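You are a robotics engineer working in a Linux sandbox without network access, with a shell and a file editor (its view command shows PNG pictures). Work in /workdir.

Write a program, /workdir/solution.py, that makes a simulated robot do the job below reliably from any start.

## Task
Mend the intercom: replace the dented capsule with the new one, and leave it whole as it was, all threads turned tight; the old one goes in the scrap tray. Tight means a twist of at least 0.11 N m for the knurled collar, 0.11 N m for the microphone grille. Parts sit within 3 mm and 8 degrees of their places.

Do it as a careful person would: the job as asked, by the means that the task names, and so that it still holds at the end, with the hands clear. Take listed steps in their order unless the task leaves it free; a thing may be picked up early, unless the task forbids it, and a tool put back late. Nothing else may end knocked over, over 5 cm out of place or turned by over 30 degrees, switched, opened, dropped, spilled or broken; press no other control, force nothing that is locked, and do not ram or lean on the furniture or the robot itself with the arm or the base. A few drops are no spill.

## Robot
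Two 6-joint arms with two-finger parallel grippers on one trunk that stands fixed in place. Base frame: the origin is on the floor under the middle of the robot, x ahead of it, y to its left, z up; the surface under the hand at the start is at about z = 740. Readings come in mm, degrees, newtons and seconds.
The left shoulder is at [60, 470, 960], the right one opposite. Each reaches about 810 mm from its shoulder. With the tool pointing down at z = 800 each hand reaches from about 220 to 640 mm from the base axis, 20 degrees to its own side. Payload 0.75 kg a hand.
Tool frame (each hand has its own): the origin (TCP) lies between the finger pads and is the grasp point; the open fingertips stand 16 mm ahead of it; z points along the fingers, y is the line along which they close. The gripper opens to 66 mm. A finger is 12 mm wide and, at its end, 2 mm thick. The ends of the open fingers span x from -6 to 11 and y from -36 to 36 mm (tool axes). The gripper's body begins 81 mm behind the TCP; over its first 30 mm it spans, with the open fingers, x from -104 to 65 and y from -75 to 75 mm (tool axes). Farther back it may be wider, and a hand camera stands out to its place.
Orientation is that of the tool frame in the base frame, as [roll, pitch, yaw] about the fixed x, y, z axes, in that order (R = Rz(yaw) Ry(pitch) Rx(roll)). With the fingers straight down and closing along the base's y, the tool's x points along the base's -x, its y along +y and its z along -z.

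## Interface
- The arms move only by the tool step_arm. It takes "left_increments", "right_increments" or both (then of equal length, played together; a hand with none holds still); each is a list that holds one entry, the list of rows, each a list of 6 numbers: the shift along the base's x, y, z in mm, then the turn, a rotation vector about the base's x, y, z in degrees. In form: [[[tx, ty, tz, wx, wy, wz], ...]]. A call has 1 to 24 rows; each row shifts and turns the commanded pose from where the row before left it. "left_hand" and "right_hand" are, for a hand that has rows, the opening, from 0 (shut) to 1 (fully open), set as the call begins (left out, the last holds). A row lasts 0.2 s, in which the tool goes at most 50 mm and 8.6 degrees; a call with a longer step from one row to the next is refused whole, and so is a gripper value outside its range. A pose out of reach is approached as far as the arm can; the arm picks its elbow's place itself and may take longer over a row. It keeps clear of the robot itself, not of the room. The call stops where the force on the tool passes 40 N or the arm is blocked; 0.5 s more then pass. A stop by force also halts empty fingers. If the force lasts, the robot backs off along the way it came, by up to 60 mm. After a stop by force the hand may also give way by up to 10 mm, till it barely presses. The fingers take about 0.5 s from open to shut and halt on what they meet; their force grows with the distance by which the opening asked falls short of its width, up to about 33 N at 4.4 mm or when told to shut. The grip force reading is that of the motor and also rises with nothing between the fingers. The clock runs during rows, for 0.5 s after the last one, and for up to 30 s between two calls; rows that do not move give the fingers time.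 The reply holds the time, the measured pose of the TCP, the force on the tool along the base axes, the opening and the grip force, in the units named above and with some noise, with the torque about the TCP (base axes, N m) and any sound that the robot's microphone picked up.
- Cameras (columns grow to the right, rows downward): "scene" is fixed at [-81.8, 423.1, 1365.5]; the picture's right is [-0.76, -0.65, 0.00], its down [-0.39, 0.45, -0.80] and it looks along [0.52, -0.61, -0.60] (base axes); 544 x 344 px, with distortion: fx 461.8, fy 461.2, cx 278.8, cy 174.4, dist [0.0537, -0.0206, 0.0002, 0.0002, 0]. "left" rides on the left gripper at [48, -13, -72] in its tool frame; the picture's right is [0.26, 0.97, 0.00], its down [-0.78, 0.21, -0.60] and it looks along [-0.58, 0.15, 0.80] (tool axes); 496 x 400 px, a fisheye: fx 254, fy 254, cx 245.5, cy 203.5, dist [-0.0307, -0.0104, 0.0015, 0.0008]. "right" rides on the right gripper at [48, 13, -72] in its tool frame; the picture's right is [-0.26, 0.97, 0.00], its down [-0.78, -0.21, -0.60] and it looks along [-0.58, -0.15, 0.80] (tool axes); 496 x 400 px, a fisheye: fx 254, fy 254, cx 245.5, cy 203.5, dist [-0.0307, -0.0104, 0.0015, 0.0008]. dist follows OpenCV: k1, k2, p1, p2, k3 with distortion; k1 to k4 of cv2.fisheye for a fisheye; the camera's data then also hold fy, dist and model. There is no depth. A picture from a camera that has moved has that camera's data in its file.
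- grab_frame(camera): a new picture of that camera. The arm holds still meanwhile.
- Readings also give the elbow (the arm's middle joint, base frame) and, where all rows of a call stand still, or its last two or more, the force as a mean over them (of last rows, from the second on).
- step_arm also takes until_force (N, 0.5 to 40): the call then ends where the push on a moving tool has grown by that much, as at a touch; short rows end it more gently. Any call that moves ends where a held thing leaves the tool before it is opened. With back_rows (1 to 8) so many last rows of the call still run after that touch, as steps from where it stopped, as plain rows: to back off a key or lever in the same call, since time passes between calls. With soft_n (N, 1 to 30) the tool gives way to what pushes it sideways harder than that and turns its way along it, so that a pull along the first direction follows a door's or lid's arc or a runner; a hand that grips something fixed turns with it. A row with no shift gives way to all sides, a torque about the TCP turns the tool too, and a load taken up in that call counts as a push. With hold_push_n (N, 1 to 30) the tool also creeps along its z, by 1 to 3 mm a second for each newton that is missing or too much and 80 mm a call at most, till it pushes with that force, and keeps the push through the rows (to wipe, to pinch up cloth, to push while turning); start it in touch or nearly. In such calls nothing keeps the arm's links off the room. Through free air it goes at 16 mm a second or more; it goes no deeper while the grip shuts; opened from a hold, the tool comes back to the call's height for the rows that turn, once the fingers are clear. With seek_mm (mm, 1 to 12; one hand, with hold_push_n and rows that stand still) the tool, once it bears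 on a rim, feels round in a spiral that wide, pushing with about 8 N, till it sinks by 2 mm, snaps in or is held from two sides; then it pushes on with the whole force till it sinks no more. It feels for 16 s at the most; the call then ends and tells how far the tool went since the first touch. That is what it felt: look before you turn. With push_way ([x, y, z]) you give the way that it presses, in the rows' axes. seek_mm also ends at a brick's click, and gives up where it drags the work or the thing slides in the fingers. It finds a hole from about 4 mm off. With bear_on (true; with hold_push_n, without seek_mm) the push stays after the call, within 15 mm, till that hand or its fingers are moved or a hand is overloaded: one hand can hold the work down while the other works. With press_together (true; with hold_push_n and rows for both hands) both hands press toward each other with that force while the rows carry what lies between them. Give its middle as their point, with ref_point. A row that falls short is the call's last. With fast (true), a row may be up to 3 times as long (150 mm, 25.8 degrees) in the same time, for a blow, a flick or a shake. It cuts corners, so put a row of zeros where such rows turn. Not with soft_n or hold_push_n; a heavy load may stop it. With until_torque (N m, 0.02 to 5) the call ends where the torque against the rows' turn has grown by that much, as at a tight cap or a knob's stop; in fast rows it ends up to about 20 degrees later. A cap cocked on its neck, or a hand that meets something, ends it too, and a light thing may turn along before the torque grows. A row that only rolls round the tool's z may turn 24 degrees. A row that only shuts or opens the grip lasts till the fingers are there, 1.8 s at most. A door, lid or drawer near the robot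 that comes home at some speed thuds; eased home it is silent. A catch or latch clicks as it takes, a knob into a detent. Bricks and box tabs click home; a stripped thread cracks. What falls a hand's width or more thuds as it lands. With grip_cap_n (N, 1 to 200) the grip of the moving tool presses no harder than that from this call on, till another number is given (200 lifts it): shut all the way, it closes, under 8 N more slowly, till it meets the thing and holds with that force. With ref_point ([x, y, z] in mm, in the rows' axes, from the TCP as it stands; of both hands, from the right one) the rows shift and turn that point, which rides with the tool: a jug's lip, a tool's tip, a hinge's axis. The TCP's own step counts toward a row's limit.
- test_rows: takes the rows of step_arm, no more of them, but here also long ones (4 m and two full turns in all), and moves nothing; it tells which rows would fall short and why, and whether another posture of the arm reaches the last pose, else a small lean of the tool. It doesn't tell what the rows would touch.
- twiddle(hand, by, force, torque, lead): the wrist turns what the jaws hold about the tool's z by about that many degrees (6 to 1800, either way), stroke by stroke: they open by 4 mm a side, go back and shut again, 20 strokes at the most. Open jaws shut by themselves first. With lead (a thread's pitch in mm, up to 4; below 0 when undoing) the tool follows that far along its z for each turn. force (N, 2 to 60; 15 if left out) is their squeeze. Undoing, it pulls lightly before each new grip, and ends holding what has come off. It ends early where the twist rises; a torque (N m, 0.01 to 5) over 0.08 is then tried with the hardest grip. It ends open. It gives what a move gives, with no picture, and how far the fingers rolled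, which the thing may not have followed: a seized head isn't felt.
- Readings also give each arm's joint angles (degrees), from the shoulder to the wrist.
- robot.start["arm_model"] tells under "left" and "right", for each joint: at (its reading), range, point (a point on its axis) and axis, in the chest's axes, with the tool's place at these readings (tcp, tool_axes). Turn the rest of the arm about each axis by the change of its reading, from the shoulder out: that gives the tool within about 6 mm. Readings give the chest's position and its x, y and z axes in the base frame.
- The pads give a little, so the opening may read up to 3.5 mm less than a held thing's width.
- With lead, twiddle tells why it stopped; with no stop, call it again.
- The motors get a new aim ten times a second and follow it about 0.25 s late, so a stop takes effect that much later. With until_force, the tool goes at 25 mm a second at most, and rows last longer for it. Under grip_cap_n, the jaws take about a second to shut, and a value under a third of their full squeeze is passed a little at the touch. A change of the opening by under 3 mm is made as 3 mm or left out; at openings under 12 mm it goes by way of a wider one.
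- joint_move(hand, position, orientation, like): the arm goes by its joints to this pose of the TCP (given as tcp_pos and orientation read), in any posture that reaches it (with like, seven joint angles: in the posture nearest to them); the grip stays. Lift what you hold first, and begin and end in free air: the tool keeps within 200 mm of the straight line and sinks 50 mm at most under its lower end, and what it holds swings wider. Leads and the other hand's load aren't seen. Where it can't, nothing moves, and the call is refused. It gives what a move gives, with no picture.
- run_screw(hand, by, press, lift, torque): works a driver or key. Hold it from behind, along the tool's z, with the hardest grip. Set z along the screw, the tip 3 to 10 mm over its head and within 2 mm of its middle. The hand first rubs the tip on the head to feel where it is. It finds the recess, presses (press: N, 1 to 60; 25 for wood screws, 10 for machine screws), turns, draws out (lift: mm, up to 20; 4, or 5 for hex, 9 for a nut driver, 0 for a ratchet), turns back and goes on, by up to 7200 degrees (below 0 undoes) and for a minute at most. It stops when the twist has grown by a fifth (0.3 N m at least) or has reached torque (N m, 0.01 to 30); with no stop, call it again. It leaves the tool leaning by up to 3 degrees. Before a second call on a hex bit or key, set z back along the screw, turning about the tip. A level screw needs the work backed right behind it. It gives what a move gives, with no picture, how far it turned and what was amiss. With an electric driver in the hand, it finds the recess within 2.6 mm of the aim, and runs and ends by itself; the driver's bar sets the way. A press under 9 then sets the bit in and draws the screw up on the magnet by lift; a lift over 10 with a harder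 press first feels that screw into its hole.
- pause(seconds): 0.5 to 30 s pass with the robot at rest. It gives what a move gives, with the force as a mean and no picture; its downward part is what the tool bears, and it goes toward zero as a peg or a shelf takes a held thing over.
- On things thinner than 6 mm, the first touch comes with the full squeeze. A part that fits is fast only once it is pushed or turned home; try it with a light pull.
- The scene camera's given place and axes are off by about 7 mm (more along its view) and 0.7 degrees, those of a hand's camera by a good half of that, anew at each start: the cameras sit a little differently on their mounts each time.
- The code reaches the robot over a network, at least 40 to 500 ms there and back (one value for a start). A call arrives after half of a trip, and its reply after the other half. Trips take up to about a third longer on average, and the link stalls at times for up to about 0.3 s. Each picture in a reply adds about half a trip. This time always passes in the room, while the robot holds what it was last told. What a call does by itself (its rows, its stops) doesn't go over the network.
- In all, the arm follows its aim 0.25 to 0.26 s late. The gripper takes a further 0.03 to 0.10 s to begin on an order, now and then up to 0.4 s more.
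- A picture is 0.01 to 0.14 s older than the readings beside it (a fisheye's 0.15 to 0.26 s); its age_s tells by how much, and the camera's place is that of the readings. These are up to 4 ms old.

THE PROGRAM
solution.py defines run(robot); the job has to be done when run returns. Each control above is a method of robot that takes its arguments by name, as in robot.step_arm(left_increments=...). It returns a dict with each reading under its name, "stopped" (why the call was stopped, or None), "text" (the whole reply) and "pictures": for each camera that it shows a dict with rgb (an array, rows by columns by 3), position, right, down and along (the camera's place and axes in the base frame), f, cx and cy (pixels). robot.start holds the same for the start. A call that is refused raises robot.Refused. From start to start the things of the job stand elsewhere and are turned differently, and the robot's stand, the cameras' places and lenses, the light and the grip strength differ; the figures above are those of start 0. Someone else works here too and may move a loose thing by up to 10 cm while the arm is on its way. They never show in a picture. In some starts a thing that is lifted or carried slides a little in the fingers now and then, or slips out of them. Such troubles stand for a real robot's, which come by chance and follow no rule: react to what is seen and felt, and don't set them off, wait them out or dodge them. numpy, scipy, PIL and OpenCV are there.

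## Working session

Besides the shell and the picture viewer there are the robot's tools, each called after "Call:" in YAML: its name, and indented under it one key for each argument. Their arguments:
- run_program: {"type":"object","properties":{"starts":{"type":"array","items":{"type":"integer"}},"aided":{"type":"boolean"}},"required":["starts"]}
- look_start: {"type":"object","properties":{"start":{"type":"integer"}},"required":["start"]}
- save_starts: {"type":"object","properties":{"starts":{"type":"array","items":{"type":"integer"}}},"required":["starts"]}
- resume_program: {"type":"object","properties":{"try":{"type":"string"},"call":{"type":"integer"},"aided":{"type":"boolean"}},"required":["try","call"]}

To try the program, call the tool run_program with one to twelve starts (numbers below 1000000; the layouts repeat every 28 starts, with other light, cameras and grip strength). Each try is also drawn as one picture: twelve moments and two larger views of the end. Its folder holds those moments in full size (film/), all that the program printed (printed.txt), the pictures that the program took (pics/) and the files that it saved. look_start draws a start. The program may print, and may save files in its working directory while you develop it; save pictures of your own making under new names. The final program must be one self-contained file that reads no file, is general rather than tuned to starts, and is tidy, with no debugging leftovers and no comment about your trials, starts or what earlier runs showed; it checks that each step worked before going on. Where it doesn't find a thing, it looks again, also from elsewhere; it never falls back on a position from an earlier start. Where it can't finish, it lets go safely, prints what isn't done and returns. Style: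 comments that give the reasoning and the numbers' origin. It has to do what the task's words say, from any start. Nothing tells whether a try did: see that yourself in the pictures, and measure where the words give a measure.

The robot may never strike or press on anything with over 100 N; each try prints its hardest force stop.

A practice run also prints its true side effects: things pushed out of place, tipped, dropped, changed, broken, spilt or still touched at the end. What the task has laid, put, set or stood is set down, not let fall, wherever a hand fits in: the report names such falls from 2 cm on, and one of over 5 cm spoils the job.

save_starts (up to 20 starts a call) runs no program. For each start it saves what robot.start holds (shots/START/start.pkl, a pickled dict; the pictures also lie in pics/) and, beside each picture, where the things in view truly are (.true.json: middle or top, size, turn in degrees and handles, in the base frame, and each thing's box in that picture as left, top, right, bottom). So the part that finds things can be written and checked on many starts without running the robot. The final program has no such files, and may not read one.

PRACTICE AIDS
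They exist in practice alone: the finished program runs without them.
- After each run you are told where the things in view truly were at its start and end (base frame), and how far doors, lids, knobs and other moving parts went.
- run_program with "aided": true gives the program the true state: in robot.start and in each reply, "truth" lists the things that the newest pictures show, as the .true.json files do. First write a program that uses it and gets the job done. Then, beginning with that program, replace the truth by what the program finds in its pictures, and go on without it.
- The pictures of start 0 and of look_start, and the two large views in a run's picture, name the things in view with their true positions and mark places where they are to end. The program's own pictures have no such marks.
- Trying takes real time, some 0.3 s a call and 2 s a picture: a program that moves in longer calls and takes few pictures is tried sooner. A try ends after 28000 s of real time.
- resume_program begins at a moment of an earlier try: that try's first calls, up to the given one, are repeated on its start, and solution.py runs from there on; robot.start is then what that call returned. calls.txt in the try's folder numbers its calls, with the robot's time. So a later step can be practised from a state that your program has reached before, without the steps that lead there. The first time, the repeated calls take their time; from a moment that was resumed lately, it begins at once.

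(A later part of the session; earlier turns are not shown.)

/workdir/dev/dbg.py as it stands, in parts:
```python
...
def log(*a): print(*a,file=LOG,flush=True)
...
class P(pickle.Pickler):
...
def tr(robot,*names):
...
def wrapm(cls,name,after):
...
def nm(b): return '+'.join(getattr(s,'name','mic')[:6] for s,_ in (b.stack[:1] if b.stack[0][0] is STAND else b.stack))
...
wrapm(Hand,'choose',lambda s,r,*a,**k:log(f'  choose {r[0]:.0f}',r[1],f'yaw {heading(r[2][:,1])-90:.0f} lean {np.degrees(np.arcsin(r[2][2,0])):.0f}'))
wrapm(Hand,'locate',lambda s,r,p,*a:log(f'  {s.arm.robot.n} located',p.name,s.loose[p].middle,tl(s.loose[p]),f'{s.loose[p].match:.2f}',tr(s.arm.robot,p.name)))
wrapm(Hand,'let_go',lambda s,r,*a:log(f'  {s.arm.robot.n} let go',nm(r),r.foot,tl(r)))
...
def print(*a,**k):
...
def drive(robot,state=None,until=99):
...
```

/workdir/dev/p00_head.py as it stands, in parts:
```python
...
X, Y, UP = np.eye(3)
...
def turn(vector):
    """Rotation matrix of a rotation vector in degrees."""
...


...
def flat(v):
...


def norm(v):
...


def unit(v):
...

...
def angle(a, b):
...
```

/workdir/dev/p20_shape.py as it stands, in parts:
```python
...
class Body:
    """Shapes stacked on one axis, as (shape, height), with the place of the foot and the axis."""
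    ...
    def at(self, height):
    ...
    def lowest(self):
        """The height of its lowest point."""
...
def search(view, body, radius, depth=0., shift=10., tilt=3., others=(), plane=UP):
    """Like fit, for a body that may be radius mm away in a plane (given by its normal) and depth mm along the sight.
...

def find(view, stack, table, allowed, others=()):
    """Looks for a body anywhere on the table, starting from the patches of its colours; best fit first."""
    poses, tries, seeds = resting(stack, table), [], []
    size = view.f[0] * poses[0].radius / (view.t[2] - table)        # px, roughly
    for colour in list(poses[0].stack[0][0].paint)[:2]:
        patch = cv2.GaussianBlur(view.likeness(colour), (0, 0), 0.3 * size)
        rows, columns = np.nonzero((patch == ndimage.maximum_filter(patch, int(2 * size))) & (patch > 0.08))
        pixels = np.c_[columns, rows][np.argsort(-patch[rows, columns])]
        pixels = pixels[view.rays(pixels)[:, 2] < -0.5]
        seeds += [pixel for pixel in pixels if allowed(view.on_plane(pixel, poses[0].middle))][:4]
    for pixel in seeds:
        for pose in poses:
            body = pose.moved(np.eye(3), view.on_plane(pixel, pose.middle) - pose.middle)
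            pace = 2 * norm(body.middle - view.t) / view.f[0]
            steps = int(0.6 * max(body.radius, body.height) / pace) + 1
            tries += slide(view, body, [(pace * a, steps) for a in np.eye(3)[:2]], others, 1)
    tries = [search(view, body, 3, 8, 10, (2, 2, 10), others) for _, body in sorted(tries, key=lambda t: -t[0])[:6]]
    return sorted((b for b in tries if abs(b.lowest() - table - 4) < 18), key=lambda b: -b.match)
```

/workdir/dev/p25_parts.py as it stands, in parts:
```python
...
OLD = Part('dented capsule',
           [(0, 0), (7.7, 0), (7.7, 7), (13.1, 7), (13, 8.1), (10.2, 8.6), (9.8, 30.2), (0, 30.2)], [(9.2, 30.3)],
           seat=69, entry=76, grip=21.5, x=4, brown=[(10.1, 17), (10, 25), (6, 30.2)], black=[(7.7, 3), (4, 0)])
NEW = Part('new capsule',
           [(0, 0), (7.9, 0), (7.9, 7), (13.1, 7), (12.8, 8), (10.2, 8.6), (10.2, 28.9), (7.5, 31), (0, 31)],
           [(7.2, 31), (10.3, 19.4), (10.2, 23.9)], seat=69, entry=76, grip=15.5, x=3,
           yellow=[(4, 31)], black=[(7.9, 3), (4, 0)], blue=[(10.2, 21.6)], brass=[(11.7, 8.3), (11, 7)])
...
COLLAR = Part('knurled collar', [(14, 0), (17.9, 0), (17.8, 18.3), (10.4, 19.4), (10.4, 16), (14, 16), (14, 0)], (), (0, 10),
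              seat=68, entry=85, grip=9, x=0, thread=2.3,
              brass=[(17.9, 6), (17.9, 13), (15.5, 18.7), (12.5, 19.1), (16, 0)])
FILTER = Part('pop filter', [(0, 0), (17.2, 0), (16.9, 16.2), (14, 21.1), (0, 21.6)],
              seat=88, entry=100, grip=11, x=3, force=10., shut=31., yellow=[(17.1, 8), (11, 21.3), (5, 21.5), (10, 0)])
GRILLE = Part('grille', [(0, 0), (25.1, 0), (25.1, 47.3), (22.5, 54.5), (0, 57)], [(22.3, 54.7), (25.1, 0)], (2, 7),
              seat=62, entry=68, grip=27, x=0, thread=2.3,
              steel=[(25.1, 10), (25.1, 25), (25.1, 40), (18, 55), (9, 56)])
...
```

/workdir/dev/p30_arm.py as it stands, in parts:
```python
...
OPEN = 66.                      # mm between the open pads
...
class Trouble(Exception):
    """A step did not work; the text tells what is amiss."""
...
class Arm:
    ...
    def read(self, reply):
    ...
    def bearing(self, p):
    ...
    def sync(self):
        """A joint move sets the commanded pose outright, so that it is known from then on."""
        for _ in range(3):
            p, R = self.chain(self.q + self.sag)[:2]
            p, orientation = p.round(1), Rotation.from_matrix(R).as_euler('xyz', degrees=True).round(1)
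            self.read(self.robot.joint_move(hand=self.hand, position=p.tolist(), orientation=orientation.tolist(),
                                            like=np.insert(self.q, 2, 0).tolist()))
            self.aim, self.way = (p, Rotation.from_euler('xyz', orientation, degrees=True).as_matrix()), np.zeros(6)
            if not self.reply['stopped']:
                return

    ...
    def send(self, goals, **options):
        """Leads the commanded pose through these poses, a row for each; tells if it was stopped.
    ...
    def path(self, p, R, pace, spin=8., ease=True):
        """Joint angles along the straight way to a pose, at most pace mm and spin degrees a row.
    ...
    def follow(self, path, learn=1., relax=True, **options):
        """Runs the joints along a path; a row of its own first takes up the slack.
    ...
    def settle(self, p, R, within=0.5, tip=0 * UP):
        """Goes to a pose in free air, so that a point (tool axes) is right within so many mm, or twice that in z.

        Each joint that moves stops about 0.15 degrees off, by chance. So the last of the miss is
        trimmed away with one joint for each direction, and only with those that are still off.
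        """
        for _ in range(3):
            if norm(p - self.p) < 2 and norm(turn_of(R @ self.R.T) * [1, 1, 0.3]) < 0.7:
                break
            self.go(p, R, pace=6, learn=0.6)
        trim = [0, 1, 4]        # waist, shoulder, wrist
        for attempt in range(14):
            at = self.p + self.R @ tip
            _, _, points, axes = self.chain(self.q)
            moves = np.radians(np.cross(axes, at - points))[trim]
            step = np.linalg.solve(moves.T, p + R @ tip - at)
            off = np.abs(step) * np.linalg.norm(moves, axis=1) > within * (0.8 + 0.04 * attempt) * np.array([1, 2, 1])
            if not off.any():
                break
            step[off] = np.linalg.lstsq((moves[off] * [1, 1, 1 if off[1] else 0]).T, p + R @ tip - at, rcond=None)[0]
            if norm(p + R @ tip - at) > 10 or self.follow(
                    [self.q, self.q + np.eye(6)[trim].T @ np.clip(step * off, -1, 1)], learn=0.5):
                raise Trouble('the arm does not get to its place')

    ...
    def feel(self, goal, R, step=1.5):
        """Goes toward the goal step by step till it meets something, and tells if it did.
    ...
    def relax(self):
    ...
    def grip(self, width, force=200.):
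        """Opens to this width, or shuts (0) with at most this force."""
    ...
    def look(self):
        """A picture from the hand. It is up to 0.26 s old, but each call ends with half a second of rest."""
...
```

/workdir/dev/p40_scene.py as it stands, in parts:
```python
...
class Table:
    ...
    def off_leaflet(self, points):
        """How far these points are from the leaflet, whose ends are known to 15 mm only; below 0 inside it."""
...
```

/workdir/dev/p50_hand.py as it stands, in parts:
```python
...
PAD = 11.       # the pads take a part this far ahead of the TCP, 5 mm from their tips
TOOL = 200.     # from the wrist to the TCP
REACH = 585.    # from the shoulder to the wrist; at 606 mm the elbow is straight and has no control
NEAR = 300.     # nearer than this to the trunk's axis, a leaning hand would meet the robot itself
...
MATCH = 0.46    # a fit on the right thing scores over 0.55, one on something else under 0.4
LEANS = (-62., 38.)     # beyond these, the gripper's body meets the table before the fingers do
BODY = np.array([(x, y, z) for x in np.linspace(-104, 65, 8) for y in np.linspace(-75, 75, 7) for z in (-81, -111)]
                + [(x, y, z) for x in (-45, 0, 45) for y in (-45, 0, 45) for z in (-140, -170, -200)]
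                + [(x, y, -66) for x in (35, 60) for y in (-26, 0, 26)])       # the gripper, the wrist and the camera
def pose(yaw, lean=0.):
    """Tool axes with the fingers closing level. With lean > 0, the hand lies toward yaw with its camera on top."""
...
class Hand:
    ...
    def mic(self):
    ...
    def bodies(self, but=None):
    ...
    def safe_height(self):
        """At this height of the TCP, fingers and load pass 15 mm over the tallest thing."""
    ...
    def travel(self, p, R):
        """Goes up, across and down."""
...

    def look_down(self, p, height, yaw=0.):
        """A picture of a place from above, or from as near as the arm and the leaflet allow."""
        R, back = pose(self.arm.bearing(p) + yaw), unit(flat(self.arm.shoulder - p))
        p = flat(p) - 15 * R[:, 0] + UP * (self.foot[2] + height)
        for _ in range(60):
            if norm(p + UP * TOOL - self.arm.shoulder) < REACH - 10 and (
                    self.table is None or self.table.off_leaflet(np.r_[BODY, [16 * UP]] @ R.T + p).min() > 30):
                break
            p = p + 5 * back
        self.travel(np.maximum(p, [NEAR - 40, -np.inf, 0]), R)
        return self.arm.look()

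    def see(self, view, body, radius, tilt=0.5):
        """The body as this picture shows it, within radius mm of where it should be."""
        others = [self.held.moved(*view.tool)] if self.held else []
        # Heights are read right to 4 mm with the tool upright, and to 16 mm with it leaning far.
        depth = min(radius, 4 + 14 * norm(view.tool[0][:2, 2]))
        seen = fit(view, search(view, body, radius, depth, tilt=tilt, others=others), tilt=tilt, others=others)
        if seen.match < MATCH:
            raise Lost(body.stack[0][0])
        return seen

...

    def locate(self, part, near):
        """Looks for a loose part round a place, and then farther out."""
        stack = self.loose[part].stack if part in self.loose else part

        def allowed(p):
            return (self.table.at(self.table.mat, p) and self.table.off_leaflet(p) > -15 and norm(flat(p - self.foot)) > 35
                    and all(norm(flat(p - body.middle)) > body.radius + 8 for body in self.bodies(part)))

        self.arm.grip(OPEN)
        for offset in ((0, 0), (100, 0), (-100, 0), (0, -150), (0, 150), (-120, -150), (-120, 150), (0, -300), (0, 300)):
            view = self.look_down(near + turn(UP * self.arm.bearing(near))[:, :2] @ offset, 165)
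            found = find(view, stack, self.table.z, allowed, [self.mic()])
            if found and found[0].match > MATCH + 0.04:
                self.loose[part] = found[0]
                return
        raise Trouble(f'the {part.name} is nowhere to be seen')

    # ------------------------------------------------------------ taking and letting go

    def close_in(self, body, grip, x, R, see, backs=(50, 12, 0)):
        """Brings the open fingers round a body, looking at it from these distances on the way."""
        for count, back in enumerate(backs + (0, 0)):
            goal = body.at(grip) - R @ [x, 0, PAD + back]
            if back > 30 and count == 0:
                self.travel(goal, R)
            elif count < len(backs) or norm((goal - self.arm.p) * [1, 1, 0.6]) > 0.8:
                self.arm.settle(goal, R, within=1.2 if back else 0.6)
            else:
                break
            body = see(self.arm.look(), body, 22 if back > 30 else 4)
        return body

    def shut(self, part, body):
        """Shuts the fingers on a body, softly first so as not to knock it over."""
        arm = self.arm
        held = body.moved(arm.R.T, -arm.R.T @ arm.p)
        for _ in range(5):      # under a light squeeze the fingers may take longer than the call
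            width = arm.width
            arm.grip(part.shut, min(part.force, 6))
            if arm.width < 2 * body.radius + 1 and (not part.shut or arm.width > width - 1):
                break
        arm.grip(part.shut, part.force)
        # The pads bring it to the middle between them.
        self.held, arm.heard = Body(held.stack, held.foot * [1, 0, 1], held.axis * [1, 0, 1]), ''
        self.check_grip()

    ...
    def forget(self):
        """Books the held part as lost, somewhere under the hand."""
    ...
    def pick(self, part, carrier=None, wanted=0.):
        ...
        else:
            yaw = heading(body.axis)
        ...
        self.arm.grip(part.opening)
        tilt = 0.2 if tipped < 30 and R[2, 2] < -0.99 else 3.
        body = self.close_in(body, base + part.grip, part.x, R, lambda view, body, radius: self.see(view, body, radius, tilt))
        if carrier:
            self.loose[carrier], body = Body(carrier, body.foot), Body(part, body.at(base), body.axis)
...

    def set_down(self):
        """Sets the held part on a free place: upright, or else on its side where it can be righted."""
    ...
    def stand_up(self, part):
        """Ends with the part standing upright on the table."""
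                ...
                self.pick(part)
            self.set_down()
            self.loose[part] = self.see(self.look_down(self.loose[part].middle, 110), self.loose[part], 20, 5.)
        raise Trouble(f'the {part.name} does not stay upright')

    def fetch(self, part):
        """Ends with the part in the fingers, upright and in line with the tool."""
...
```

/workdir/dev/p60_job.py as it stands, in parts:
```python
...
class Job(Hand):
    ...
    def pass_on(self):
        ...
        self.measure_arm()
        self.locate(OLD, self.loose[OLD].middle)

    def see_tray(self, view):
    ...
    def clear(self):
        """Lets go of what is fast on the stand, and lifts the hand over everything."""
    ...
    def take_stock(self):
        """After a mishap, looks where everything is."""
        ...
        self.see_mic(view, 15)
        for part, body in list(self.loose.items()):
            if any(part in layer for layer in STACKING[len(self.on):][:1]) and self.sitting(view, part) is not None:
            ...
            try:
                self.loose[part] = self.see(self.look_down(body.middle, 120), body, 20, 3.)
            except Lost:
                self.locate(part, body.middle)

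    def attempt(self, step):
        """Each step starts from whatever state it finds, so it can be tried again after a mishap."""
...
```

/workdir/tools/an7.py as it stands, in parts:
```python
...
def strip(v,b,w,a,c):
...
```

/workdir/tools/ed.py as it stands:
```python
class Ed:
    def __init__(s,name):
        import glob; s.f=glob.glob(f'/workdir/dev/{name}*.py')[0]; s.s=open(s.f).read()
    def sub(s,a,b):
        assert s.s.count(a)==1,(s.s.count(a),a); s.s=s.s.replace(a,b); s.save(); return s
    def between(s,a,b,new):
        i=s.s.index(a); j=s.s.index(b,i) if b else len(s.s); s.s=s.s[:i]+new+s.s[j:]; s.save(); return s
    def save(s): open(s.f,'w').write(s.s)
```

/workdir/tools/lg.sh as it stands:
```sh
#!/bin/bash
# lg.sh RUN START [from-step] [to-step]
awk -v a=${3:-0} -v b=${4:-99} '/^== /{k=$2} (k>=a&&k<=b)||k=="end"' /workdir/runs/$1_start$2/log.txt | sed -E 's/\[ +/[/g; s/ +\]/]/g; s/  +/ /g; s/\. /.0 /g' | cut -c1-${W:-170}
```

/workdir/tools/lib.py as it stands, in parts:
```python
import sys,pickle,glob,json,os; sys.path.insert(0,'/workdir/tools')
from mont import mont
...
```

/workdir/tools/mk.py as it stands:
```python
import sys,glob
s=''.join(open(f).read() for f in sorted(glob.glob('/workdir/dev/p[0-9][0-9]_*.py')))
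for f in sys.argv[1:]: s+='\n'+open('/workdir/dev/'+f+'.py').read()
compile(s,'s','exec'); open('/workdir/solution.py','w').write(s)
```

```bash
cd /workdir; cat > /tmp/e5.py <<'E'
import sys; sys.path.insert(0,'/workdir/tools')
from ed import Ed
s=Ed('p20')
s.between("    tries = [search(view, body, 3, 8, 10, (2, 2, 10)",None,'''    tries.sort(key=lambda t: -t[0])
    found = [search(view, body, 3, 8, 10, (2, 2, 10), others)
             for way in (1, 0, -1) for _, body in [t for t in tries if round(t[1].axis[2]) == way][:3]]
    for body in found:
        # It must rest on the table or the board. Seen from above, head and foot look alike; upright is likelier.
        gap = body.lowest() - table
        body.match += 0.05 * min(body.axis[2], 0) - 0.015 * max(-gap - 8, gap - high, 0)
    return sorted(found, key=lambda body: -body.match)


''')
s.sub("def find(view, stack, table, allowed, others=()):","def find(view, stack, table, allowed, others=(), high=6.):")
s.sub('''"""Looks for a body anywhere on the table, starting from the patches of its colours; best fit first."""''','''"""Looks for a body on the table, or so high over it, starting from the patches of its colours; best fit first."""''')
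s.sub("# It must rest on the table or the board. Seen","# It must not float. Seen")
a=Ed('p30')
a.sub('''        for _ in range(3):
            if norm(p - self.p) < 2 and''','''        force = self.force
        for _ in range(3):
            if norm(self.force - force) > 18 or norm(p - self.p) < 2 and''')
a.sub('''            if norm(p + R @ tip - at) > 10 or self.follow(''','''            # In free air the force reading changes by less than 10 N.
            if norm(p + R @ tip - at) > 10 or norm(self.force - force) > 18 or self.follow(''')
h=Ed('p50')
h.between("    def look_down(self","    def see(self",'''    def look_down(self, p, height, yaw=0., ahead=-15.):
        """A picture of a place, so far ahead of the fingers, or from as near as the arm and the leaflet allow."""
        R, back = pose(self.arm.bearing(p) + yaw), unit(flat(self.arm.shoulder - p))
        p = flat(p) + ahead * R[:, 0] + UP * (self.foot[2] + height)
        for _ in range(60):
            if norm(p + UP * TOOL - self.arm.shoulder) < REACH - 10 and (
                    self.table is None or self.table.off_leaflet(np.r_[BODY, [16 * UP]] @ R.T + p).min() > 30):
                break
            p = p + 5 * back
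        self.travel(np.maximum(p, [NEAR - 40, -np.inf, 0]), R)
        return self.arm.look()

''')
h.between("    def locate(self","    # ------------------------------------------------------------ taking",'''    def inspect(self, stack, place):
        """The body that lies at this place, if it is one of this kind. Its pose shows best from near by and aslant."""
        # The hand stands back to the side on which it has most room.
        def room(yaw):
            p = flat(place) + 50 * pose(self.arm.bearing(place) + yaw)[:, 0]
            return min(p[0] - NEAR, 0) + min(norm(flat(p - self.foot)) - 170, 0) - abs(yaw) / 10

        for yaw in sorted(range(-120, 121, 60), key=room)[:2:-1]:
            near = norm(flat(place - self.foot)) < 190
            view = self.look_down(place, max(110, near * (self.mic().height + 15)), yaw, 50)
            found = find(view, stack, self.table.z, lambda p: norm(flat(p - place)) < 50, [self.mic()], self.perch(place))
            if found and found[0].match > MATCH + 0.06:
                return found[0]

    def perch(self, place):
        """How high over the mat a thing may lie here: the stand's foot, the board and the tray raise it."""
        return 6. if self.table.at(self.table.room, place) > 15 and norm(flat(place - self.foot)) > 70 else 20.

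    def locate(self, part, near):
        """Looks for a loose part round a place, and then farther out."""
        stack, tried = self.loose[part].stack if part in self.loose else part, []

        def allowed(p):
            return (self.table.at(self.table.mat, p) and self.table.off_leaflet(p) > -5 and norm(flat(p - self.foot)) > 35
                    and all(norm(flat(p - body.middle)) > body.radius + 8 for body in self.bodies(part) + tried))

        self.arm.grip(OPEN)
        for offset in ((0, 0), (100, 0), (-100, 0), (0, -150), (0, 150), (-120, -150), (-120, 150), (0, -300), (0, 300)):
            view = self.look_down(near + turn(UP * self.arm.bearing(near))[:, :2] @ offset, 165)
            for body in find(view, stack, self.table.z, allowed, [self.mic()], 20.):
                if body.match > MATCH and allowed(body.middle):
                    tried.append(body)
                    seen = self.inspect(stack, body.middle)
                    if seen:
                        self.loose[part] = seen
                        return
        raise Trouble(f'the {part.name} is nowhere to be seen')

''')
h.between("    def close_in(self","    def shut(self",'''    def close_in(self, body, grip, x, R, see, backs=(50, 12, 0)):
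        """Brings the open fingers round a body, looking at it from these distances on the way."""
        for count, back in enumerate(backs + backs[-1:] * 2):
            goal = body.at(grip) - R @ [x, 0, PAD + back]
            if back > 30 and count == 0:
                self.travel(goal, R)
            elif count < len(backs) or norm((goal - self.arm.p) * [1, 1, 0.6]) > (1.6 if back else 0.8):
                self.arm.settle(goal, R, within=1.2 if back else 0.6)
            else:
                break
            body = see(self.arm.look(), body, 22 if back > 30 else 4)
        return body

''')
h.sub('''        body = self.close_in(body, base + part.grip, part.x, R, lambda view, body, radius: self.see(view, body, radius, tilt))
''','''        x, backs = (part.x, (50, 12, 0)) if tilt < 1 else (1., (50, 22, 10))
        body = self.close_in(body, base + part.grip, x, R, lambda view, body, radius: self.see(view, body, radius, tilt), backs)
        # Here fingertips and gripper come within 5 mm of the table, so the last of the way is felt.
        if backs[-1] and self.arm.feel(body.at(base + part.grip) - R @ [x, 0, PAD], R):
            self.arm.relax()
''')
h.sub("LEANS = (-62., 38.) ","LEANS = (-60., 36.) ")
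h.sub('''            self.loose[part] = self.see(self.look_down(self.loose[part].middle, 110), self.loose[part], 20, 5.)
''','''            self.review(part)
''')
h.sub('''    def fetch(self, part):''','''    def review(self, part):
        """Looks how a loose part lies, and searches for it if it is gone."""
        body = self.loose[part]
        self.arm.grip(OPEN)
        seen = self.inspect(body.stack, body.middle)
        if seen:
            self.loose[part] = seen
        else:
            self.locate(part, body.middle)

    def fetch(self, part):''')
h.sub('''                return
            self.set_down()
        raise Trouble(f'the {part.name} could not be taken upright')''','''                return
            self.stand_up(part)
        raise Trouble(f'the {part.name} could not be taken upright')''')
j=Ed('p60')
j.sub('''            try:
                self.loose[part] = self.see(self.look_down(body.middle, 120), body, 20, 3.)
            except Lost:
                self.locate(part, body.middle)
''','''            self.review(part)
''')
j.sub("for part, body in list(self.loose.items()):","for part in list(self.loose):")
j.sub("        self.locate(OLD, self.loose[OLD].middle)\n","        self.review(OLD)\n")
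d=Ed('dbg')
d.sub("wrapm(Hand,'locate',","wrapm(Hand,'inspect',lambda s,r,st,p:log(f'  {s.arm.robot.n} inspect',nm(Body(st,UP)),p,'->',*([r.middle,f'tilt {angle(r.axis,UP):.0f} gap {r.lowest()-s.table.z:.0f} {r.match:.2f}'] if r else ['none']),tr(s.arm.robot,Body(st,UP).stack[0][0].name)))\nwrapm(Hand,'locate',")
E
python3 /tmp/e5.py; cat > dev/b11.py <<'E'
def run(robot):
    job=drive(robot,None,7); arm=job.arm; rng=np.random.default_rng(int(abs(job.foot[1])*10))
    for k,part in enumerate([GRILLE,COLLAR,FILTER,OLD,NEW]*2):
        log(f'== {20+k} drop {part.name} call {arm.robot.n}')
        P(open(f'step{20+k}_{arm.robot.n}.pkl','wb')).dump((job,20+k,arm.robot.n,{'arm_model':robot.start['arm_model']}))
        try:
            job.attempt(partial(job.fetch,part))
            spots=job.spots(40); spot=spots[rng.integers(min(len(spots),80))]; lean=0 if k<5 else -50
            job.travel(flat(spot)+UP*job.safe_height(),pose(arm.bearing(spot)+(90 if lean else 0),lean))
            p,R=arm.aim; v=unit(flat(job.foot-spot))*(0 if lean else 14)
            arm.send([(p+v*i,R) for i in range(1,4)],right_hand=1.)
            job.forget(); log('  dropped at',arm.p)
            job.take_stock()
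            job.attempt(partial(job.stand_up,part))
        except Exception as e:
            log(traceback.format_exc()[-500:]); print('FAILED',k,part.name,repr(e)); job.clear(); job.loose.pop(part,None) if not job.held else None
    job.look_down(job.foot,250); log('== end',tr(arm.robot,''))
E
python3 tools/mk.py dbg b11
```

```text
(no output)
```

Call:
run_program:
  starts: [15,18,20,21]
  aided: true

```text
start 15: the program ran to its end; ended at 1749 s after 1252 calls; force stops 0; side effects: wj capsule is still touched; wj capsule old was dropped, not set down; picture: runs/065_start15/film.png
truly, at the start (base frame, mm): intercom microphone middle [345.0, -91.0, 778.0], turned -41.0 degrees; new capsule middle [384.0, -234.0, 752.0], turned -111.0 degrees; microphone grille middle [345.0, -91.0, 831.0], turned -41.0 degrees; scrap tray top [448.0, 155.0, 744.0], turned -119.0 degrees; scrap tray middle [448.0, 155.0, 751.0], turned -119.0 degrees; capsule board middle [458.0, -250.0, 748.0], turned -83.0 degrees; intercom leaflet middle [662.0, -98.0, 873.0], turned -95.0 degrees
truly, at the end (base frame, mm): intercom microphone middle [339.0, -99.0, 778.0], turned -37.0 degrees; pop filter middle [483.0, -502.0, 751.0], turned -97.0 degrees; new capsule middle [347.0, -87.0, 979.0], turned 21.0 degrees; knurled collar middle [404.0, -468.0, 750.0], turned -8.0 degrees; microphone grille middle [668.0, -340.0, 765.0], turned -29.0 degrees; dented capsule middle [388.0, -602.0, 755.0], turned 23.0 degrees; scrap tray top [448.0, 155.0, 744.0], turned -119.0 degrees; capsule board middle [458.0, -250.0, 748.0], turned -83.0 degrees; intercom leaflet middle [662.0, -98.0, 873.0], turned -95.0 degrees; scrap tray middle [448.0, 155.0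, 751.0], turned -119.0 degrees
 is no room for the hand.
1053 Trying again, since there is no room for the hand.
1058 Trying again, since there is no room for the hand.
1063 FAILED 4 new capsule Trouble('there is no room for the hand')
1065 Trying again, since there is no room for the hand.
1070 Trying again, since there is no room for the hand.
1075 Trying again, since there is no room for the hand.
1080 Trying again, since there is no room for the hand.
1085 Trying again, since there is no room for the hand.
1090 Trying again, since there is no room for the hand.
1095 Trying again, since there is no room for the hand.
1100 FAILED 5 grille Trouble('there is no room for the hand')
1102 Trying again, since there is no room for the hand.
1107 Trying again, since there is no room for the hand.
1112 Trying again, since there is no room for the hand.
1117 Trying again, since there is no room for the hand.
1122 Trying again, since there is no room for the hand.
1127 Trying again, since there is no room for the hand.
1132 Trying again, since there is no room for the hand.
1137 FAILED 6 knurled collar Trouble('there is no room for the hand')
1139 Trying again, since there is no room for the hand.
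1144 Trying again, since there is no room for the hand.
1149 Trying again, since there is no room for the hand.
1154 Trying again, since there is no room for the hand.
1159 Trying again, since there is no room for the hand.
1164 Trying again, since there is no room for the hand.
1169 Trying again, since there is no room for the hand.
1174 FAILED 7 pop filter Trouble('there is no room for the hand')
1176 Trying again, since there is no room for the hand.
1181 Trying again, since there is no room for the hand.
1186 Trying again, since there is no room for the hand.
1191 Trying again, since there is no room for the hand.
1196 Trying again, since there is no room for the hand.
1201 Trying again, since there is no room for the hand.
1206 Trying again, since there is no room for the hand.
1211 FAILED 8 dented capsule Trouble('there is no room for the hand')
1213 Trying again, since there is no room for the hand.
1218 Trying again, since there is no room for the hand.
1223 Trying again, since there is no room for the hand.
1228 Trying again, since there is no room for the hand.
1233 Trying again, since there is no room for the hand.
1238 Trying again, since there is no room for the hand.
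1243 Trying again, since there is no room for the hand.
1248 FAILED 9 new capsule Trouble('there is no room for the hand')

start 18: the program ran to its end; ended at 6832 s after 4122 calls; force stops 0; side effects: wj capsule old was dropped, not set down; picture: runs/065_start18/film.png
truly, at the start (base frame, mm): intercom microphone middle [352.0, -200.0, 778.0], turned -55.0 degrees; new capsule middle [415.0, -330.0, 763.0], turned -69.0 degrees; microphone grille middle [352.0, -200.0, 831.0], turned -55.0 degrees; scrap tray top [434.0, 82.0, 744.0], turned -94.0 degrees; scrap tray middle [434.0, 82.0, 751.0], turned -94.0 degrees; capsule board middle [447.0, -351.0, 748.0], turned -89.0 degrees; intercom leaflet middle [667.0, -185.0, 873.0], turned -89.0 degrees
truly, at the end (base frame, mm): 
127 Trying again, since the arm was stopped on its way.
290 done 290 544
296 Trying again, since the grille is not where it was.
592 Trying again, since the arm does not get to its place.
1029 Trying again, since the pop filter does not stay upright.
1368 Trying again, since the pop filter does not stay upright.
1713 Trying again, since the pop filter does not stay upright.
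2050 Trying again, since the pop filter does not stay upright.
2395 Trying again, since the pop filter does not stay upright.
2732 Trying again, since the pop filter does not stay upright.
3058 Trying again, since the arm was stopped on its way.
3363 Trying again, since the grille is not where it was.
3697 Trying again, since there is no room for the hand.
3731 Trying again, since there is no room for the hand.
3765 Trying again, since there is no room for the hand.
3799 Trying again, since there is no room for the hand.
3833 Trying again, since there is no room for the hand.
3867 Trying again, since there is no room for the hand.
3901 Trying again, since there is no room for the hand.
3935 FAILED 8 dented capsule Trouble('there is no room for the hand')

start 20: the program ran to its end; ended at 675 s after 520 calls; force stops 0; side effects: wj capsule is still touched; picture: runs/065_start20/film.png
truly, at the start (base frame, mm): intercom microphone middle [347.0, -182.0, 778.0], turned -85.0 degrees; new capsule middle [351.0, -396.0, 752.0], turned 94.0 degrees; microphone grille middle [347.0, -182.0, 831.0], turned -85.0 degrees; scrap tray top [415.0, 56.0, 744.0], turned -76.0 degrees; scrap tray middle [415.0, 56.0, 751.0], turned -76.0 degrees; capsule board middle [425.0, -363.0, 748.0], turned -86.0 degrees; intercom leaflet middle [608.0, -214.0, 873.0], turned -91.0 degrees
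truly, at the end (base frame, mm): intercom microphone middle [347.0, -182.0, 778.0], turned -85.0 degrees; new capsule middle [356.0, -173.0, 981.0], turned -37.0 degrees; microphone grille middle [347.0, -182.0, 831.0], turned -85.0 degrees; scrap tray top [415.0, 56.0, 744.0], turned -76.0 degrees; intercom leaflet middle [608.0, -214.0, 873.0], turned -91.0 degrees; capsule board middle [425.0, -363.0, 748.0], turned -86.0 degrees; scrap tray middle [415.0, 56.0, 751.0], turned -76.0 degrees; t-shirt middle [548.0, 305.0, 751.0], its own corners (two of the hem, then the upper outer ends) [[705.0, 351.0, 749.0], [705.0, 259.0, 750.0], [603.0, 205.0, 750.0], [603.0, 406.0, 750.0]], the middle of its top edge [731.0, 305.0, 742.0], 29% lying open
for the hand.
316 Trying again, since there is no room for the hand.
321 Trying again, since there is no room for the hand.
326 Trying again, since there is no room for the hand.
331 FAILED 4 new capsule Trouble('there is no room for the hand')
333 Trying again, since there is no room for the hand.
338 Trying again, since there is no room for the hand.
343 Trying again, since there is no room for the hand.
348 Trying again, since there is no room for the hand.
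353 Trying again, since there is no room for the hand.
358 Trying again, since there is no room for the hand.
363 Trying again, since there is no room for the hand.
368 FAILED 5 grille Trouble('there is no room for the hand')
370 Trying again, since there is no room for the hand.
375 Trying again, since there is no room for the hand.
380 Trying again, since there is no room for the hand.
385 Trying again, since there is no room for the hand.
390 Trying again, since there is no room for the hand.
395 Trying again, since there is no room for the hand.
400 Trying again, since there is no room for the hand.
405 FAILED 6 knurled collar Trouble('there is no room for the hand')
407 Trying again, since there is no room for the hand.
412 Trying again, since there is no room for the hand.
417 Trying again, since there is no room for the hand.
422 Trying again, since there is no room for the hand.
427 Trying again, since there is no room for the hand.
432 Trying again, since there is no room for the hand.
437 Trying again, since there is no room for the hand.
442 FAILED 7 pop filter Trouble('there is no room for the hand')
444 Trying again, since there is no room for the hand.
449 Trying again, since there is no room for the hand.
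454 Trying again, since there is no room for the hand.
459 Trying again, since there is no room for the hand.
464 Trying again, since there is no room for the hand.
469 Trying again, since there is no room for the hand.
474 Trying again, since there is no room for the hand.
479 FAILED 8 dented capsule Trouble('there is no room for the hand')
481 Trying again, since there is no room for the hand.
486 Trying again, since there is no room for the hand.
491 Trying again, since there is no room for the hand.
496 Trying again, since there is no room for the hand.
501 Trying again, since there is no room for the hand.
506 Trying again, since there is no room for the hand.
511 Trying again, since there is no room for the hand.
516 FAILED 9 new capsule Trouble('there is no room for the hand')

start 21: the program ran to its end; ended at 3195 s after 1710 calls; force stops 0; side effects: none; picture: runs/065_start21/film.png
truly, at the start (base frame, mm): intercom microphone middle [389.0, -153.0, 778.0], turned -117.0 degrees; new capsule middle [440.0, -327.0, 763.0], turned 83.0 degrees; microphone grille middle [389.0, -153.0, 831.0], turned -117.0 degrees; scrap tray top [373.0, 129.0, 744.0], turned -92.0 degrees; capsule board middle [416.0, -302.0, 748.0], turned -96.0 degrees; scrap tray middle [373.0, 129.0, 751.0], turned -92.0 degrees; intercom leaflet middle [628.0, -75.0, 873.0], turned -87.0 degrees
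truly, at the end (base frame, mm): intercom microphone middle [390.0, -153.0, 778.0], turned -117.0 degrees; shock ring middle [550.0, -444.0, 752.0], turned -177.0 degrees; pop filter middle [291.0, -210.0, 751.0], turned 79.0 degrees; new capsule middle [555.0, -513.0, 752.0], turned -170.0 degrees; knurled collar middle [401.0, -429.0, 750.0], turned 66.0 degrees; microphone grille middle [228.0, 50.0, 768.0], turned 110.0 degrees; dented capsule middle [550.0, -444.0, 755.0], turned 168.0 degrees; scrap tray top [373.0, 129.0, 744.0], turned -92.0 degrees; intercom leaflet middle [628.0, -75.0, 873.0], turned -87.0 degrees; capsule board middle [416.0, -302.0, 748.0], turned -96.0 degrees; scrap tray middle [373.0, 129.0, 751.0], turned -92.0 degrees; t-shirt middle [548.0, 355.0, 751.0], its own corners (two of the hem, then the upper outer ends) [[705.0, 401.0, 749.0], [705.0, 309.0, 750.0], [603.0, 255.0, 750.0], [603.0, 456.0, 750.0]], the middle of its top edge [731.0, 355.0, 742.0], 29% lying open
235 done 235 434
313 Trying again, since the grille is not where it was.
371 Trying again, since the grille is not where it was.
419 Trying again, since the grille is not where it was.
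464 Trying again, since the grille is not where it was.
511 Trying again, since the grille is not where it was.
556 Trying again, since the grille is not where it was.
602 Trying again, since the grille is not where it was.
650 FAILED 0 grille Lost('the grille is not where it was')
944 FAILED 4 new capsule KeyError(<<run_path>.Part object at 0x7f9c1b155950>)
946 FAILED 5 grille KeyError(<<run_path>.Part object at 0x7f9c1b111a30>)
997 Trying again, since the arm was stopped on its way.
1028 Trying again, since the arm was stopped on its way.
1058 Trying again, since the arm was stopped on its way.
1379 Trying again, since the knurled collar does not stay upright.
1705 FAILED 9 new capsule KeyError(<<run_path>.Part object at 0x7f9c1b155950>)
```

```bash
cd /workdir; W=200 tools/lg.sh 065 20 1 1 | grep -v 'see mic' | head -24; echo; W=200 tools/lg.sh 065 15 20 24 | grep -E '^==|inspect|dropped|!!|choose|thud' | cut -c1-170 | head -70
```

```text
== 1 find the new capsule call 28 t 48 [interco 347 -182 778 y-85 t0]
 35 inspect new ca [352.8 -399.4 745.2] -> [353.1 -392.6 749.6] tilt 98 gap -2 0.61 [new cap 351 -396 752 y94 t98]
 35 located new capsule [353.1 -392.6 749.6] [13.3 -97.3] 0.61 [new cap 351 -396 752 y94 t98]
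 choose 60 [350.1 -393.0 760.6] yaw -172 lean 0
 42 see new ca [366.4 -390.5 754.8] d [-1.9 -0.2 2.8] tilt [14.3 -97.7] 0.77 0.81
 44 see new ca [366.3 -390.0 754.4] d [-0.1 0.5 -0.4] tilt [14.7 -97.5] 0.73 0.78
 46 see new ca [366.1 -389.9 753.8] d [-0.2 0.1 -0.7] tilt [14.6 -97.9] 0.67 0.73
 54 feel False 773.2->761.4 of 762.4 -0.4/2 -1.9/2 -1.3/3 -0.3/3 -0.4/3 -0.9/3 -0.5/2 -1.0/3 lat [0.4 0.5]
 56 shut new ca [15.9 0.0 7.6] w 24.0 p [350.4 -391.3 761.3] q [-8.4 27.6 -164.8]
 58 held new ca [15.5 0.0 6.9] 99.0 w 24.0 <[-0.4 0.3 -0.7] 99 0.63 0.69> <[-0.5 0.2 -0.1] 98 0.74 0.75> [new cap 352 -394 782 y95 t98]
 choose 0 [395.0 -545.0 760.9] yaw -103 lean -1
 65 held new ca [15.5 0.0 6.8] 99.0 w 24.0 <[0.1 0.3 -0.1] 99 0.65 0.73> <[-0.0 0.2 0.4] 98 0.75 0.77> [new cap 395 -546 781 y164 t96]
 78 feel True 777.4->762.5 of 744.8 0.9/2 0.4/3 1.4/2 0.8/2 1.8/3 1.8/3 2.2/2 1.3/3 2.9/8 lat [4.6 -0.8]
 81 let go new ca [403.3 -530.9 755.4] [95.7 -20.9]
 86 inspect new ca [400.0 -545.9 751.6] -> [402.2 -546.7 750.5] tilt 99 gap -1 0.73 [new cap 400 -548 752 y164 t98]
 choose 0 [400.5 -555.4 757.7] yaw -101 lean 36
 92 see new ca [391.3 -530.1 748.4] d [-14.0 1.6 -4.9] tilt [98.1 -19.6] 0.53 0.53
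 94 see new ca [392.0 -529.9 748.7] d [0.8 -0.1 1.6] tilt [94.4 -18.3] 0.61 0.57
 97 see new ca [392.2 -530.1 748.5] d [0.3 -0.2 -0.1] tilt [94.2 -18.] 0.58 0.65
 105 feel False 764.1->754.8 of 755.2 -1.1/2 -0.7/2 0.2/3 -0.0/3 -0.5/2 -0.7/3 -1.1/2 -0.4/4 lat [-0.8 -0.5]
 107 shut new ca [15.0 0.0 18.9] w 23.9 p [386.9 -551.7 754.1] q [40.5 50.4 36.]
 109 held new ca [14.8 0.0 17.8] 66.4 w 23.9 <[-0.6 0.2 0.8] 60 0.38 0.57> <[-0.2 0.1 -1.1] 66 0.53 0.62> [new cap 399 -546 782 y166 t98]
!! 109 Trying again, since there is no room for the hand.
!! 117 Trying again, since there is no room for the hand.

== end 472 714.4 [interco 339 -99 778 y-37 t0] [shock r 516 -398 752 y10 t0] [new cap 304 -226 755 y-65 t0] [knurled 430 -352 750 y8 t0] [microph 470 -143 768 y-1 t0] [de
!! 472 done 472 714
== 20 drop grille call 472
 choose 0 [471.0 -141.2 777.5] yaw 39 lean 0
 >> 496 step_arm heard: thud
 dropped at [554.5 -462.8 863.7]
 508 inspect new ca [303.9 -222.8 751.4] -> [304.0 -222.1 751.5] tilt 1 gap -4 0.75 [new cap 304 -226 755 y-65 t0]
 513 inspect pop fi [349.4 -308.2 750.5] -> [349.4 -308.2 750.2] tilt 0 gap -1 0.95 [pop fil 348 -310 751 y-64 t0]
 518 inspect knurle [430.3 -350.6 750.2] -> [430.3 -350.7 750.1] tilt 1 gap 0 0.84 [knurled 430 -352 750 y8 t0]
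 523 inspect dented+shock [516.4 -395.3 755.1] -> [517.8 -396.8 753.7] tilt 1 gap -2 0.80 [dented 516 -399 755 y9 t0]
 532 inspect grille [554.6 -463.1 768.5] -> none [microph 668 -340 765 y-29 t90]
 540 inspect grille [538.3 -265.9 760.7] -> [574.6 -271.5 752.9] tilt 91 gap -13 0.59 [microph 668 -340 765 y-29 t90]
!! 540 Trying again, since there is no room for the hand.
 552 inspect new ca [304.0 -222.1 751.5] -> [304.1 -222.0 751.7] tilt 1 gap -4 0.75 [new cap 304 -226 755 y-65 t0]
 557 inspect pop fi [349.4 -308.2 750.2] -> [349.2 -308.2 750.6] tilt 0 gap -0 0.96 [pop fil 348 -310 751 y-64 t0]
 562 inspect knurle [430.3 -350.7 750.1] -> [430.4 -350.4 749.7] tilt 1 gap -0 0.84 [knurled 430 -352 750 y8 t0]
 567 inspect dented+shock [517.8 -396.8 753.7] -> [517.8 -396.7 753.7] tilt 1 gap -2 0.80 [dented 516 -399 755 y9 t0]
 572 inspect grille [574.6 -271.5 752.9] -> [563.4 -273.9 776.6] tilt 91 gap 11 0.55 [microph 668 -340 765 y-29 t90]
!! 572 Trying again, since there is no room for the hand.
 584 inspect new ca [304.1 -222.0 751.7] -> [303.7 -222.5 752.] tilt 1 gap -4 0.73 [new cap 304 -226 755 y-65 t0]
 589 inspect pop fi [349.2 -308.2 750.6] -> [348.8 -308.5 750.4] tilt 1 gap -1 0.95 [pop fil 348 -310 751 y-64 t0]
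 594 inspect knurle [430.4 -350.4 749.7] -> [430.1 -350.8 750.2] tilt 1 gap 0 0.83 [knurled 430 -352 750 y8 t0]
 599 inspect dented+shock [517.8 -396.7 753.7] -> [517.7 -396.9 754.5] tilt 1 gap -1 0.81 [dented 516 -399 755 y9 t0]
 608 inspect grille [563.4 -273.9 776.6] -> none [microph 668 -340 765 y-29 t90]
 622 inspect grille [486.5 -279.1 782.1] -> none [microph 668 -340 765 y-29 t90]
 630 inspect grille [479.1 -240.7 771.5] -> none [microph 668 -340 765 y-29 t90]
 639 inspect grille [660.9 -351.0 774.8] -> [668.9 -338.4 764.9] tilt 90 gap -0 0.89 [microph 668 -340 765 y-29 t90]
!! 639 Trying again, since there is no room for the hand.
 651 inspect new ca [303.7 -222.5 752.] -> [304.2 -222.9 752.2] tilt 1 gap -3 0.75 [new cap 304 -226 755 y-65 t0]
 656 inspect pop fi [348.8 -308.5 750.4] -> [348.5 -308.6 750.3] tilt 0 gap -1 0.95 [pop fil 348 -310 751 y-64 t0]
 661 inspect knurle [430.1 -350.8 750.2] -> [430.1 -350.2 750.] tilt 0 gap 0 0.85 [knurled 430 -352 750 y8 t0]
 666 inspect dented+shock [517.7 -396.9 754.5] -> [517.7 -396.6 753.6] tilt 1 gap -2 0.80 [dented 516 -399 755 y9 t0]
 671 inspect grille [668.9 -338.4 764.9] -> [668.9 -338.5 764.6] tilt 89 gap -1 0.88 [microph 668 -340 765 y-29 t90]
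!! 671 Trying again, since there is no room for the hand.
 683 inspect new ca [304.2 -222.9 752.2] -> [305.2 -221.5 750.6] tilt 1 gap -5 0.75 [new cap 304 -226 755 y-65 t0]
 688 inspect pop fi [348.5 -308.6 750.3] -> [349.2 -308.2 750.4] tilt 0 gap -1 0.95 [pop fil 348 -310 751 y-64 t0]
 693 inspect knurle [430.1 -350.2 750.] -> [429.9 -349.5 750.1] tilt 1 gap 0 0.84 [knurled 430 -352 750 y8 t0]
 698 inspect dented+shock [517.7 -396.6 753.6] -> [517.9 -396.7 753.7] tilt 1 gap -2 0.80 [dented 516 -399 755 y9 t0]
 703 inspect grille [668.9 -338.5 764.6] -> [669.5 -338.4 764.4] tilt 90 gap -1 0.88 [microph 668 -340 765 y-29 t90]
!! 703 Trying again, since there is no room for the hand.
 715 inspect new ca [305.2 -221.5 750.6] -> [304.1 -222.2 751.5] tilt 1 gap -4 0.73 [new cap 304 -226 755 y-65 t0]
 720 inspect pop fi [349.2 -308.2 750.4] -> [349.0 -308.2 750.6] tilt 0 gap -0 0.96 [pop fil 348 -310 751 y-64 t0]
 725 inspect knurle [429.9 -349.5 750.1] -> [430.1 -350.3 749.7] tilt 0 gap -0 0.83 [knurled 430 -352 750 y8 t0]
 730 inspect dented+shock [517.9 -396.7 753.7] -> [517.5 -396.5 753.9] tilt 1 gap -1 0.78 [dented 516 -399 755 y9 t0]
 735 inspect grille [669.5 -338.4 764.4] -> [668.8 -338.4 764.5] tilt 89 gap -1 0.88 [microph 668 -340 765 y-29 t90]
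!! 735 Trying again, since there is no room for the hand.
 747 inspect new ca [304.1 -222.2 751.5] -> [304.2 -222.4 751.6] tilt 1 gap -4 0.77 [new cap 304 -226 755 y-65 t0]
 752 inspect pop fi [349.0 -308.2 750.6] -> [349.4 -308.2 750.] tilt 0 gap -1 0.95 [pop fil 348 -310 751 y-64 t0]
 757 inspect knurle [430.1 -350.3 749.7] -> [430.4 -350.5 750.] tilt 1 gap 0 0.84 [knurled 430 -352 750 y8 t0]
 762 inspect dented+shock [517.5 -396.5 753.9] -> [518.6 -396.7 753.6] tilt 1 gap -2 0.81 [dented 516 -399 755 y9 t0]
 767 inspect grille [668.8 -338.4 764.5] -> [669.3 -338.5 764.7] tilt 90 gap -1 0.87 [microph 668 -340 765 y-29 t90]
!! 767 Trying again, since there is no room for the hand.
 779 inspect new ca [304.2 -222.4 751.6] -> [303.9 -221.4 750.4] tilt 1 gap -5 0.76 [new cap 304 -226 755 y-65 t0]
 784 inspect pop fi [349.4 -308.2 750.] -> [349.2 -308.4 750.4] tilt 0 gap -1 0.94 [pop fil 348 -310 751 y-64 t0]
 789 inspect knurle [430.4 -350.5 750.] -> [430.2 -350.4 750.] tilt 1 gap 0 0.85 [knurled 430 -352 750 y8 t0]
 794 inspect dented+shock [518.6 -396.7 753.6] -> [517.9 -396.9 753.4] tilt 1 gap -2 0.81 [dented 516 -399 755 y9 t0]
 799 inspect grille [669.3 -338.5 764.7] -> [669.0 -338.6 764.3] tilt 89 gap -1 0.87 [microph 668 -340 765 y-29 t90]
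 File "solution.py", line 1040, in choose
!! 799 FAILED 0 grille Trouble('there is no room for the hand')
== 21 drop knurled collar call 801
 choose 0 [430.3 -350.4 760.3] yaw 18 lean 0
 dropped at [402.7 -430.1 852.]
 834 inspect new ca [303.9 -221.4 750.4] -> [304.2 -222.2 751.2] tilt 1 gap -4 0.75 [new cap 304 -226 755 y-65 t0]
 839 inspect pop fi [349.2 -308.4 750.4] -> [349.1 -308.2 750.3] tilt 0 gap -1 0.96 [pop fil 348 -310 751 y-64 t0]
 844 inspect dented+shock [517.9 -396.9 753.4] -> [518.0 -397.1 753.2] tilt 1 gap -2 0.82 [dented 516 -399 755 y9 t0]
 849 inspect knurle [401.1 -430.2 749.7] -> [405.9 -466.7 749.] tilt 0 gap -1 0.83 [knurled 404 -468 750 y-8 t0]
== 22 drop pop filter call 849
 choose 0 [351.7 -306.6 761.5] yaw 29 lean 0
 dropped at [472.1 -459.9 849.]
 884 inspect new ca [304.2 -222.2 751.2] -> [303.6 -222.8 751.6] tilt 1 gap -4 0.75 [new cap 304 -226 755 y-65 t0]
```

```bash
cd /workdir/tools; cat > dr.py <<'E'
import sys,re
L=open(f'/workdir/runs/{sys.argv[1]}_start{sys.argv[2]}/log.txt').read()
lim=int(sys.argv[3]) if len(sys.argv)>3 else 9
for b in L.split('\n== ')[1:]:
    h=b.split('\n')[0]
    if 'drop' not in h: continue
    key=h.split()[3][:6]; key={'pop':'pop fi','new':'new ca'}.get(key,key); out=[]
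    for l in b.split('\n')[1:]:
        l=re.sub(r' +',' ',l).replace('[ ','[').strip()
        if 'dropped' in l or l.startswith('!!') or (' inspect '+key) in l or (' held '+key in l and 0): out.append(re.sub(r'\.\d?(?=[ \]])','',l).replace('inspect '+key,'I').replace('Trying again, since','T')[:110])
    print('==',h,len(out)); print('\n'.join('   '+o for o in out[:lim]))
E
python3 dr.py 065 18 7; python3 dr.py 065 21 7
```

```text
== 20 drop grille call 290 2
   !! 296 T the grille is not where it was.
   dropped at [430 -461 866]
== 21 drop knurled collar call 409 1
   dropped at [483 -463 854]
== 22 drop pop filter call 575 9
   !! 592 T the arm does not get to its place.
   dropped at [411 -139 852]
   !! 1029 T the pop filter does not stay upright.
   !! 1368 T the pop filter does not stay upright.
   !! 1713 T the pop filter does not stay upright.
   !! 2050 T the pop filter does not stay upright.
   !! 2395 T the pop filter does not stay upright.
== 23 drop dented capsule call 3131 1
   dropped at [351 -89 857]
== 24 drop new capsule call 3186 1
   dropped at [433 -231 854]
== 25 drop grille call 3351 2
   !! 3363 T the grille is not where it was.
   dropped at [454 -724 866]
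== 26 drop knurled collar call 3514 1
   dropped at [350 -651 855]
== 27 drop pop filter call 3573 1
   dropped at [485 -740 854]
== 28 drop dented capsule call 3640 9
   dropped at [469 -245 862]
   !! 3697 T there is no room for the hand.
   !! 3731 T there is no room for the hand.
   !! 3765 T there is no room for the hand.
   !! 3799 T there is no room for the hand.
   !! 3833 T there is no room for the hand.
   !! 3867 T there is no room for the hand.
== 29 drop new capsule call 3937 1
   dropped at [365 -80 853]
== 20 drop grille call 235 9
   dropped at [328 -53 862]
   !! 313 T the grille is not where it was.
   !! 371 T the grille is not where it was.
   !! 419 T the grille is not where it was.
   !! 464 T the grille is not where it was.
   !! 511 T the grille is not where it was.
   !! 556 T the grille is not where it was.
== 21 drop knurled collar call 652 1
   dropped at [394 -384 855]
== 22 drop pop filter call 790 1
   dropped at [330 -68 847]
== 23 drop dented capsule call 845 1
   dropped at [497 -357 858]
== 24 drop new capsule call 896 2
   dropped at [528 -491 849]
   !! 944 FAILED 4 new capsule KeyError(<<run_path>.Part object at 0x7f9c1b155950>)
== 25 drop grille call 946 1
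   !! 946 FAILED 5 grille KeyError(<<run_path>.Part object at 0x7f9c1b111a30>)
== 26 drop knurled collar call 948 5
   dropped at [545 -500 878]
   !! 997 T the arm was stopped on its way.
   !! 1028 T the arm was stopped on its way.
   !! 1058 T the arm was stopped on its way.
   !! 1379 T the knurled collar does not stay upright.
== 27 drop pop filter call 1403 1
   dropped at [306 -229 879]
== 28 drop dented capsule call 1456 1
   dropped at [545 -470 886]
== 29 drop new capsule call 1705 1
   !! 1705 FAILED 9 new capsule KeyError(<<run_path>.Part object at 0x7f9c1b155950>)
```

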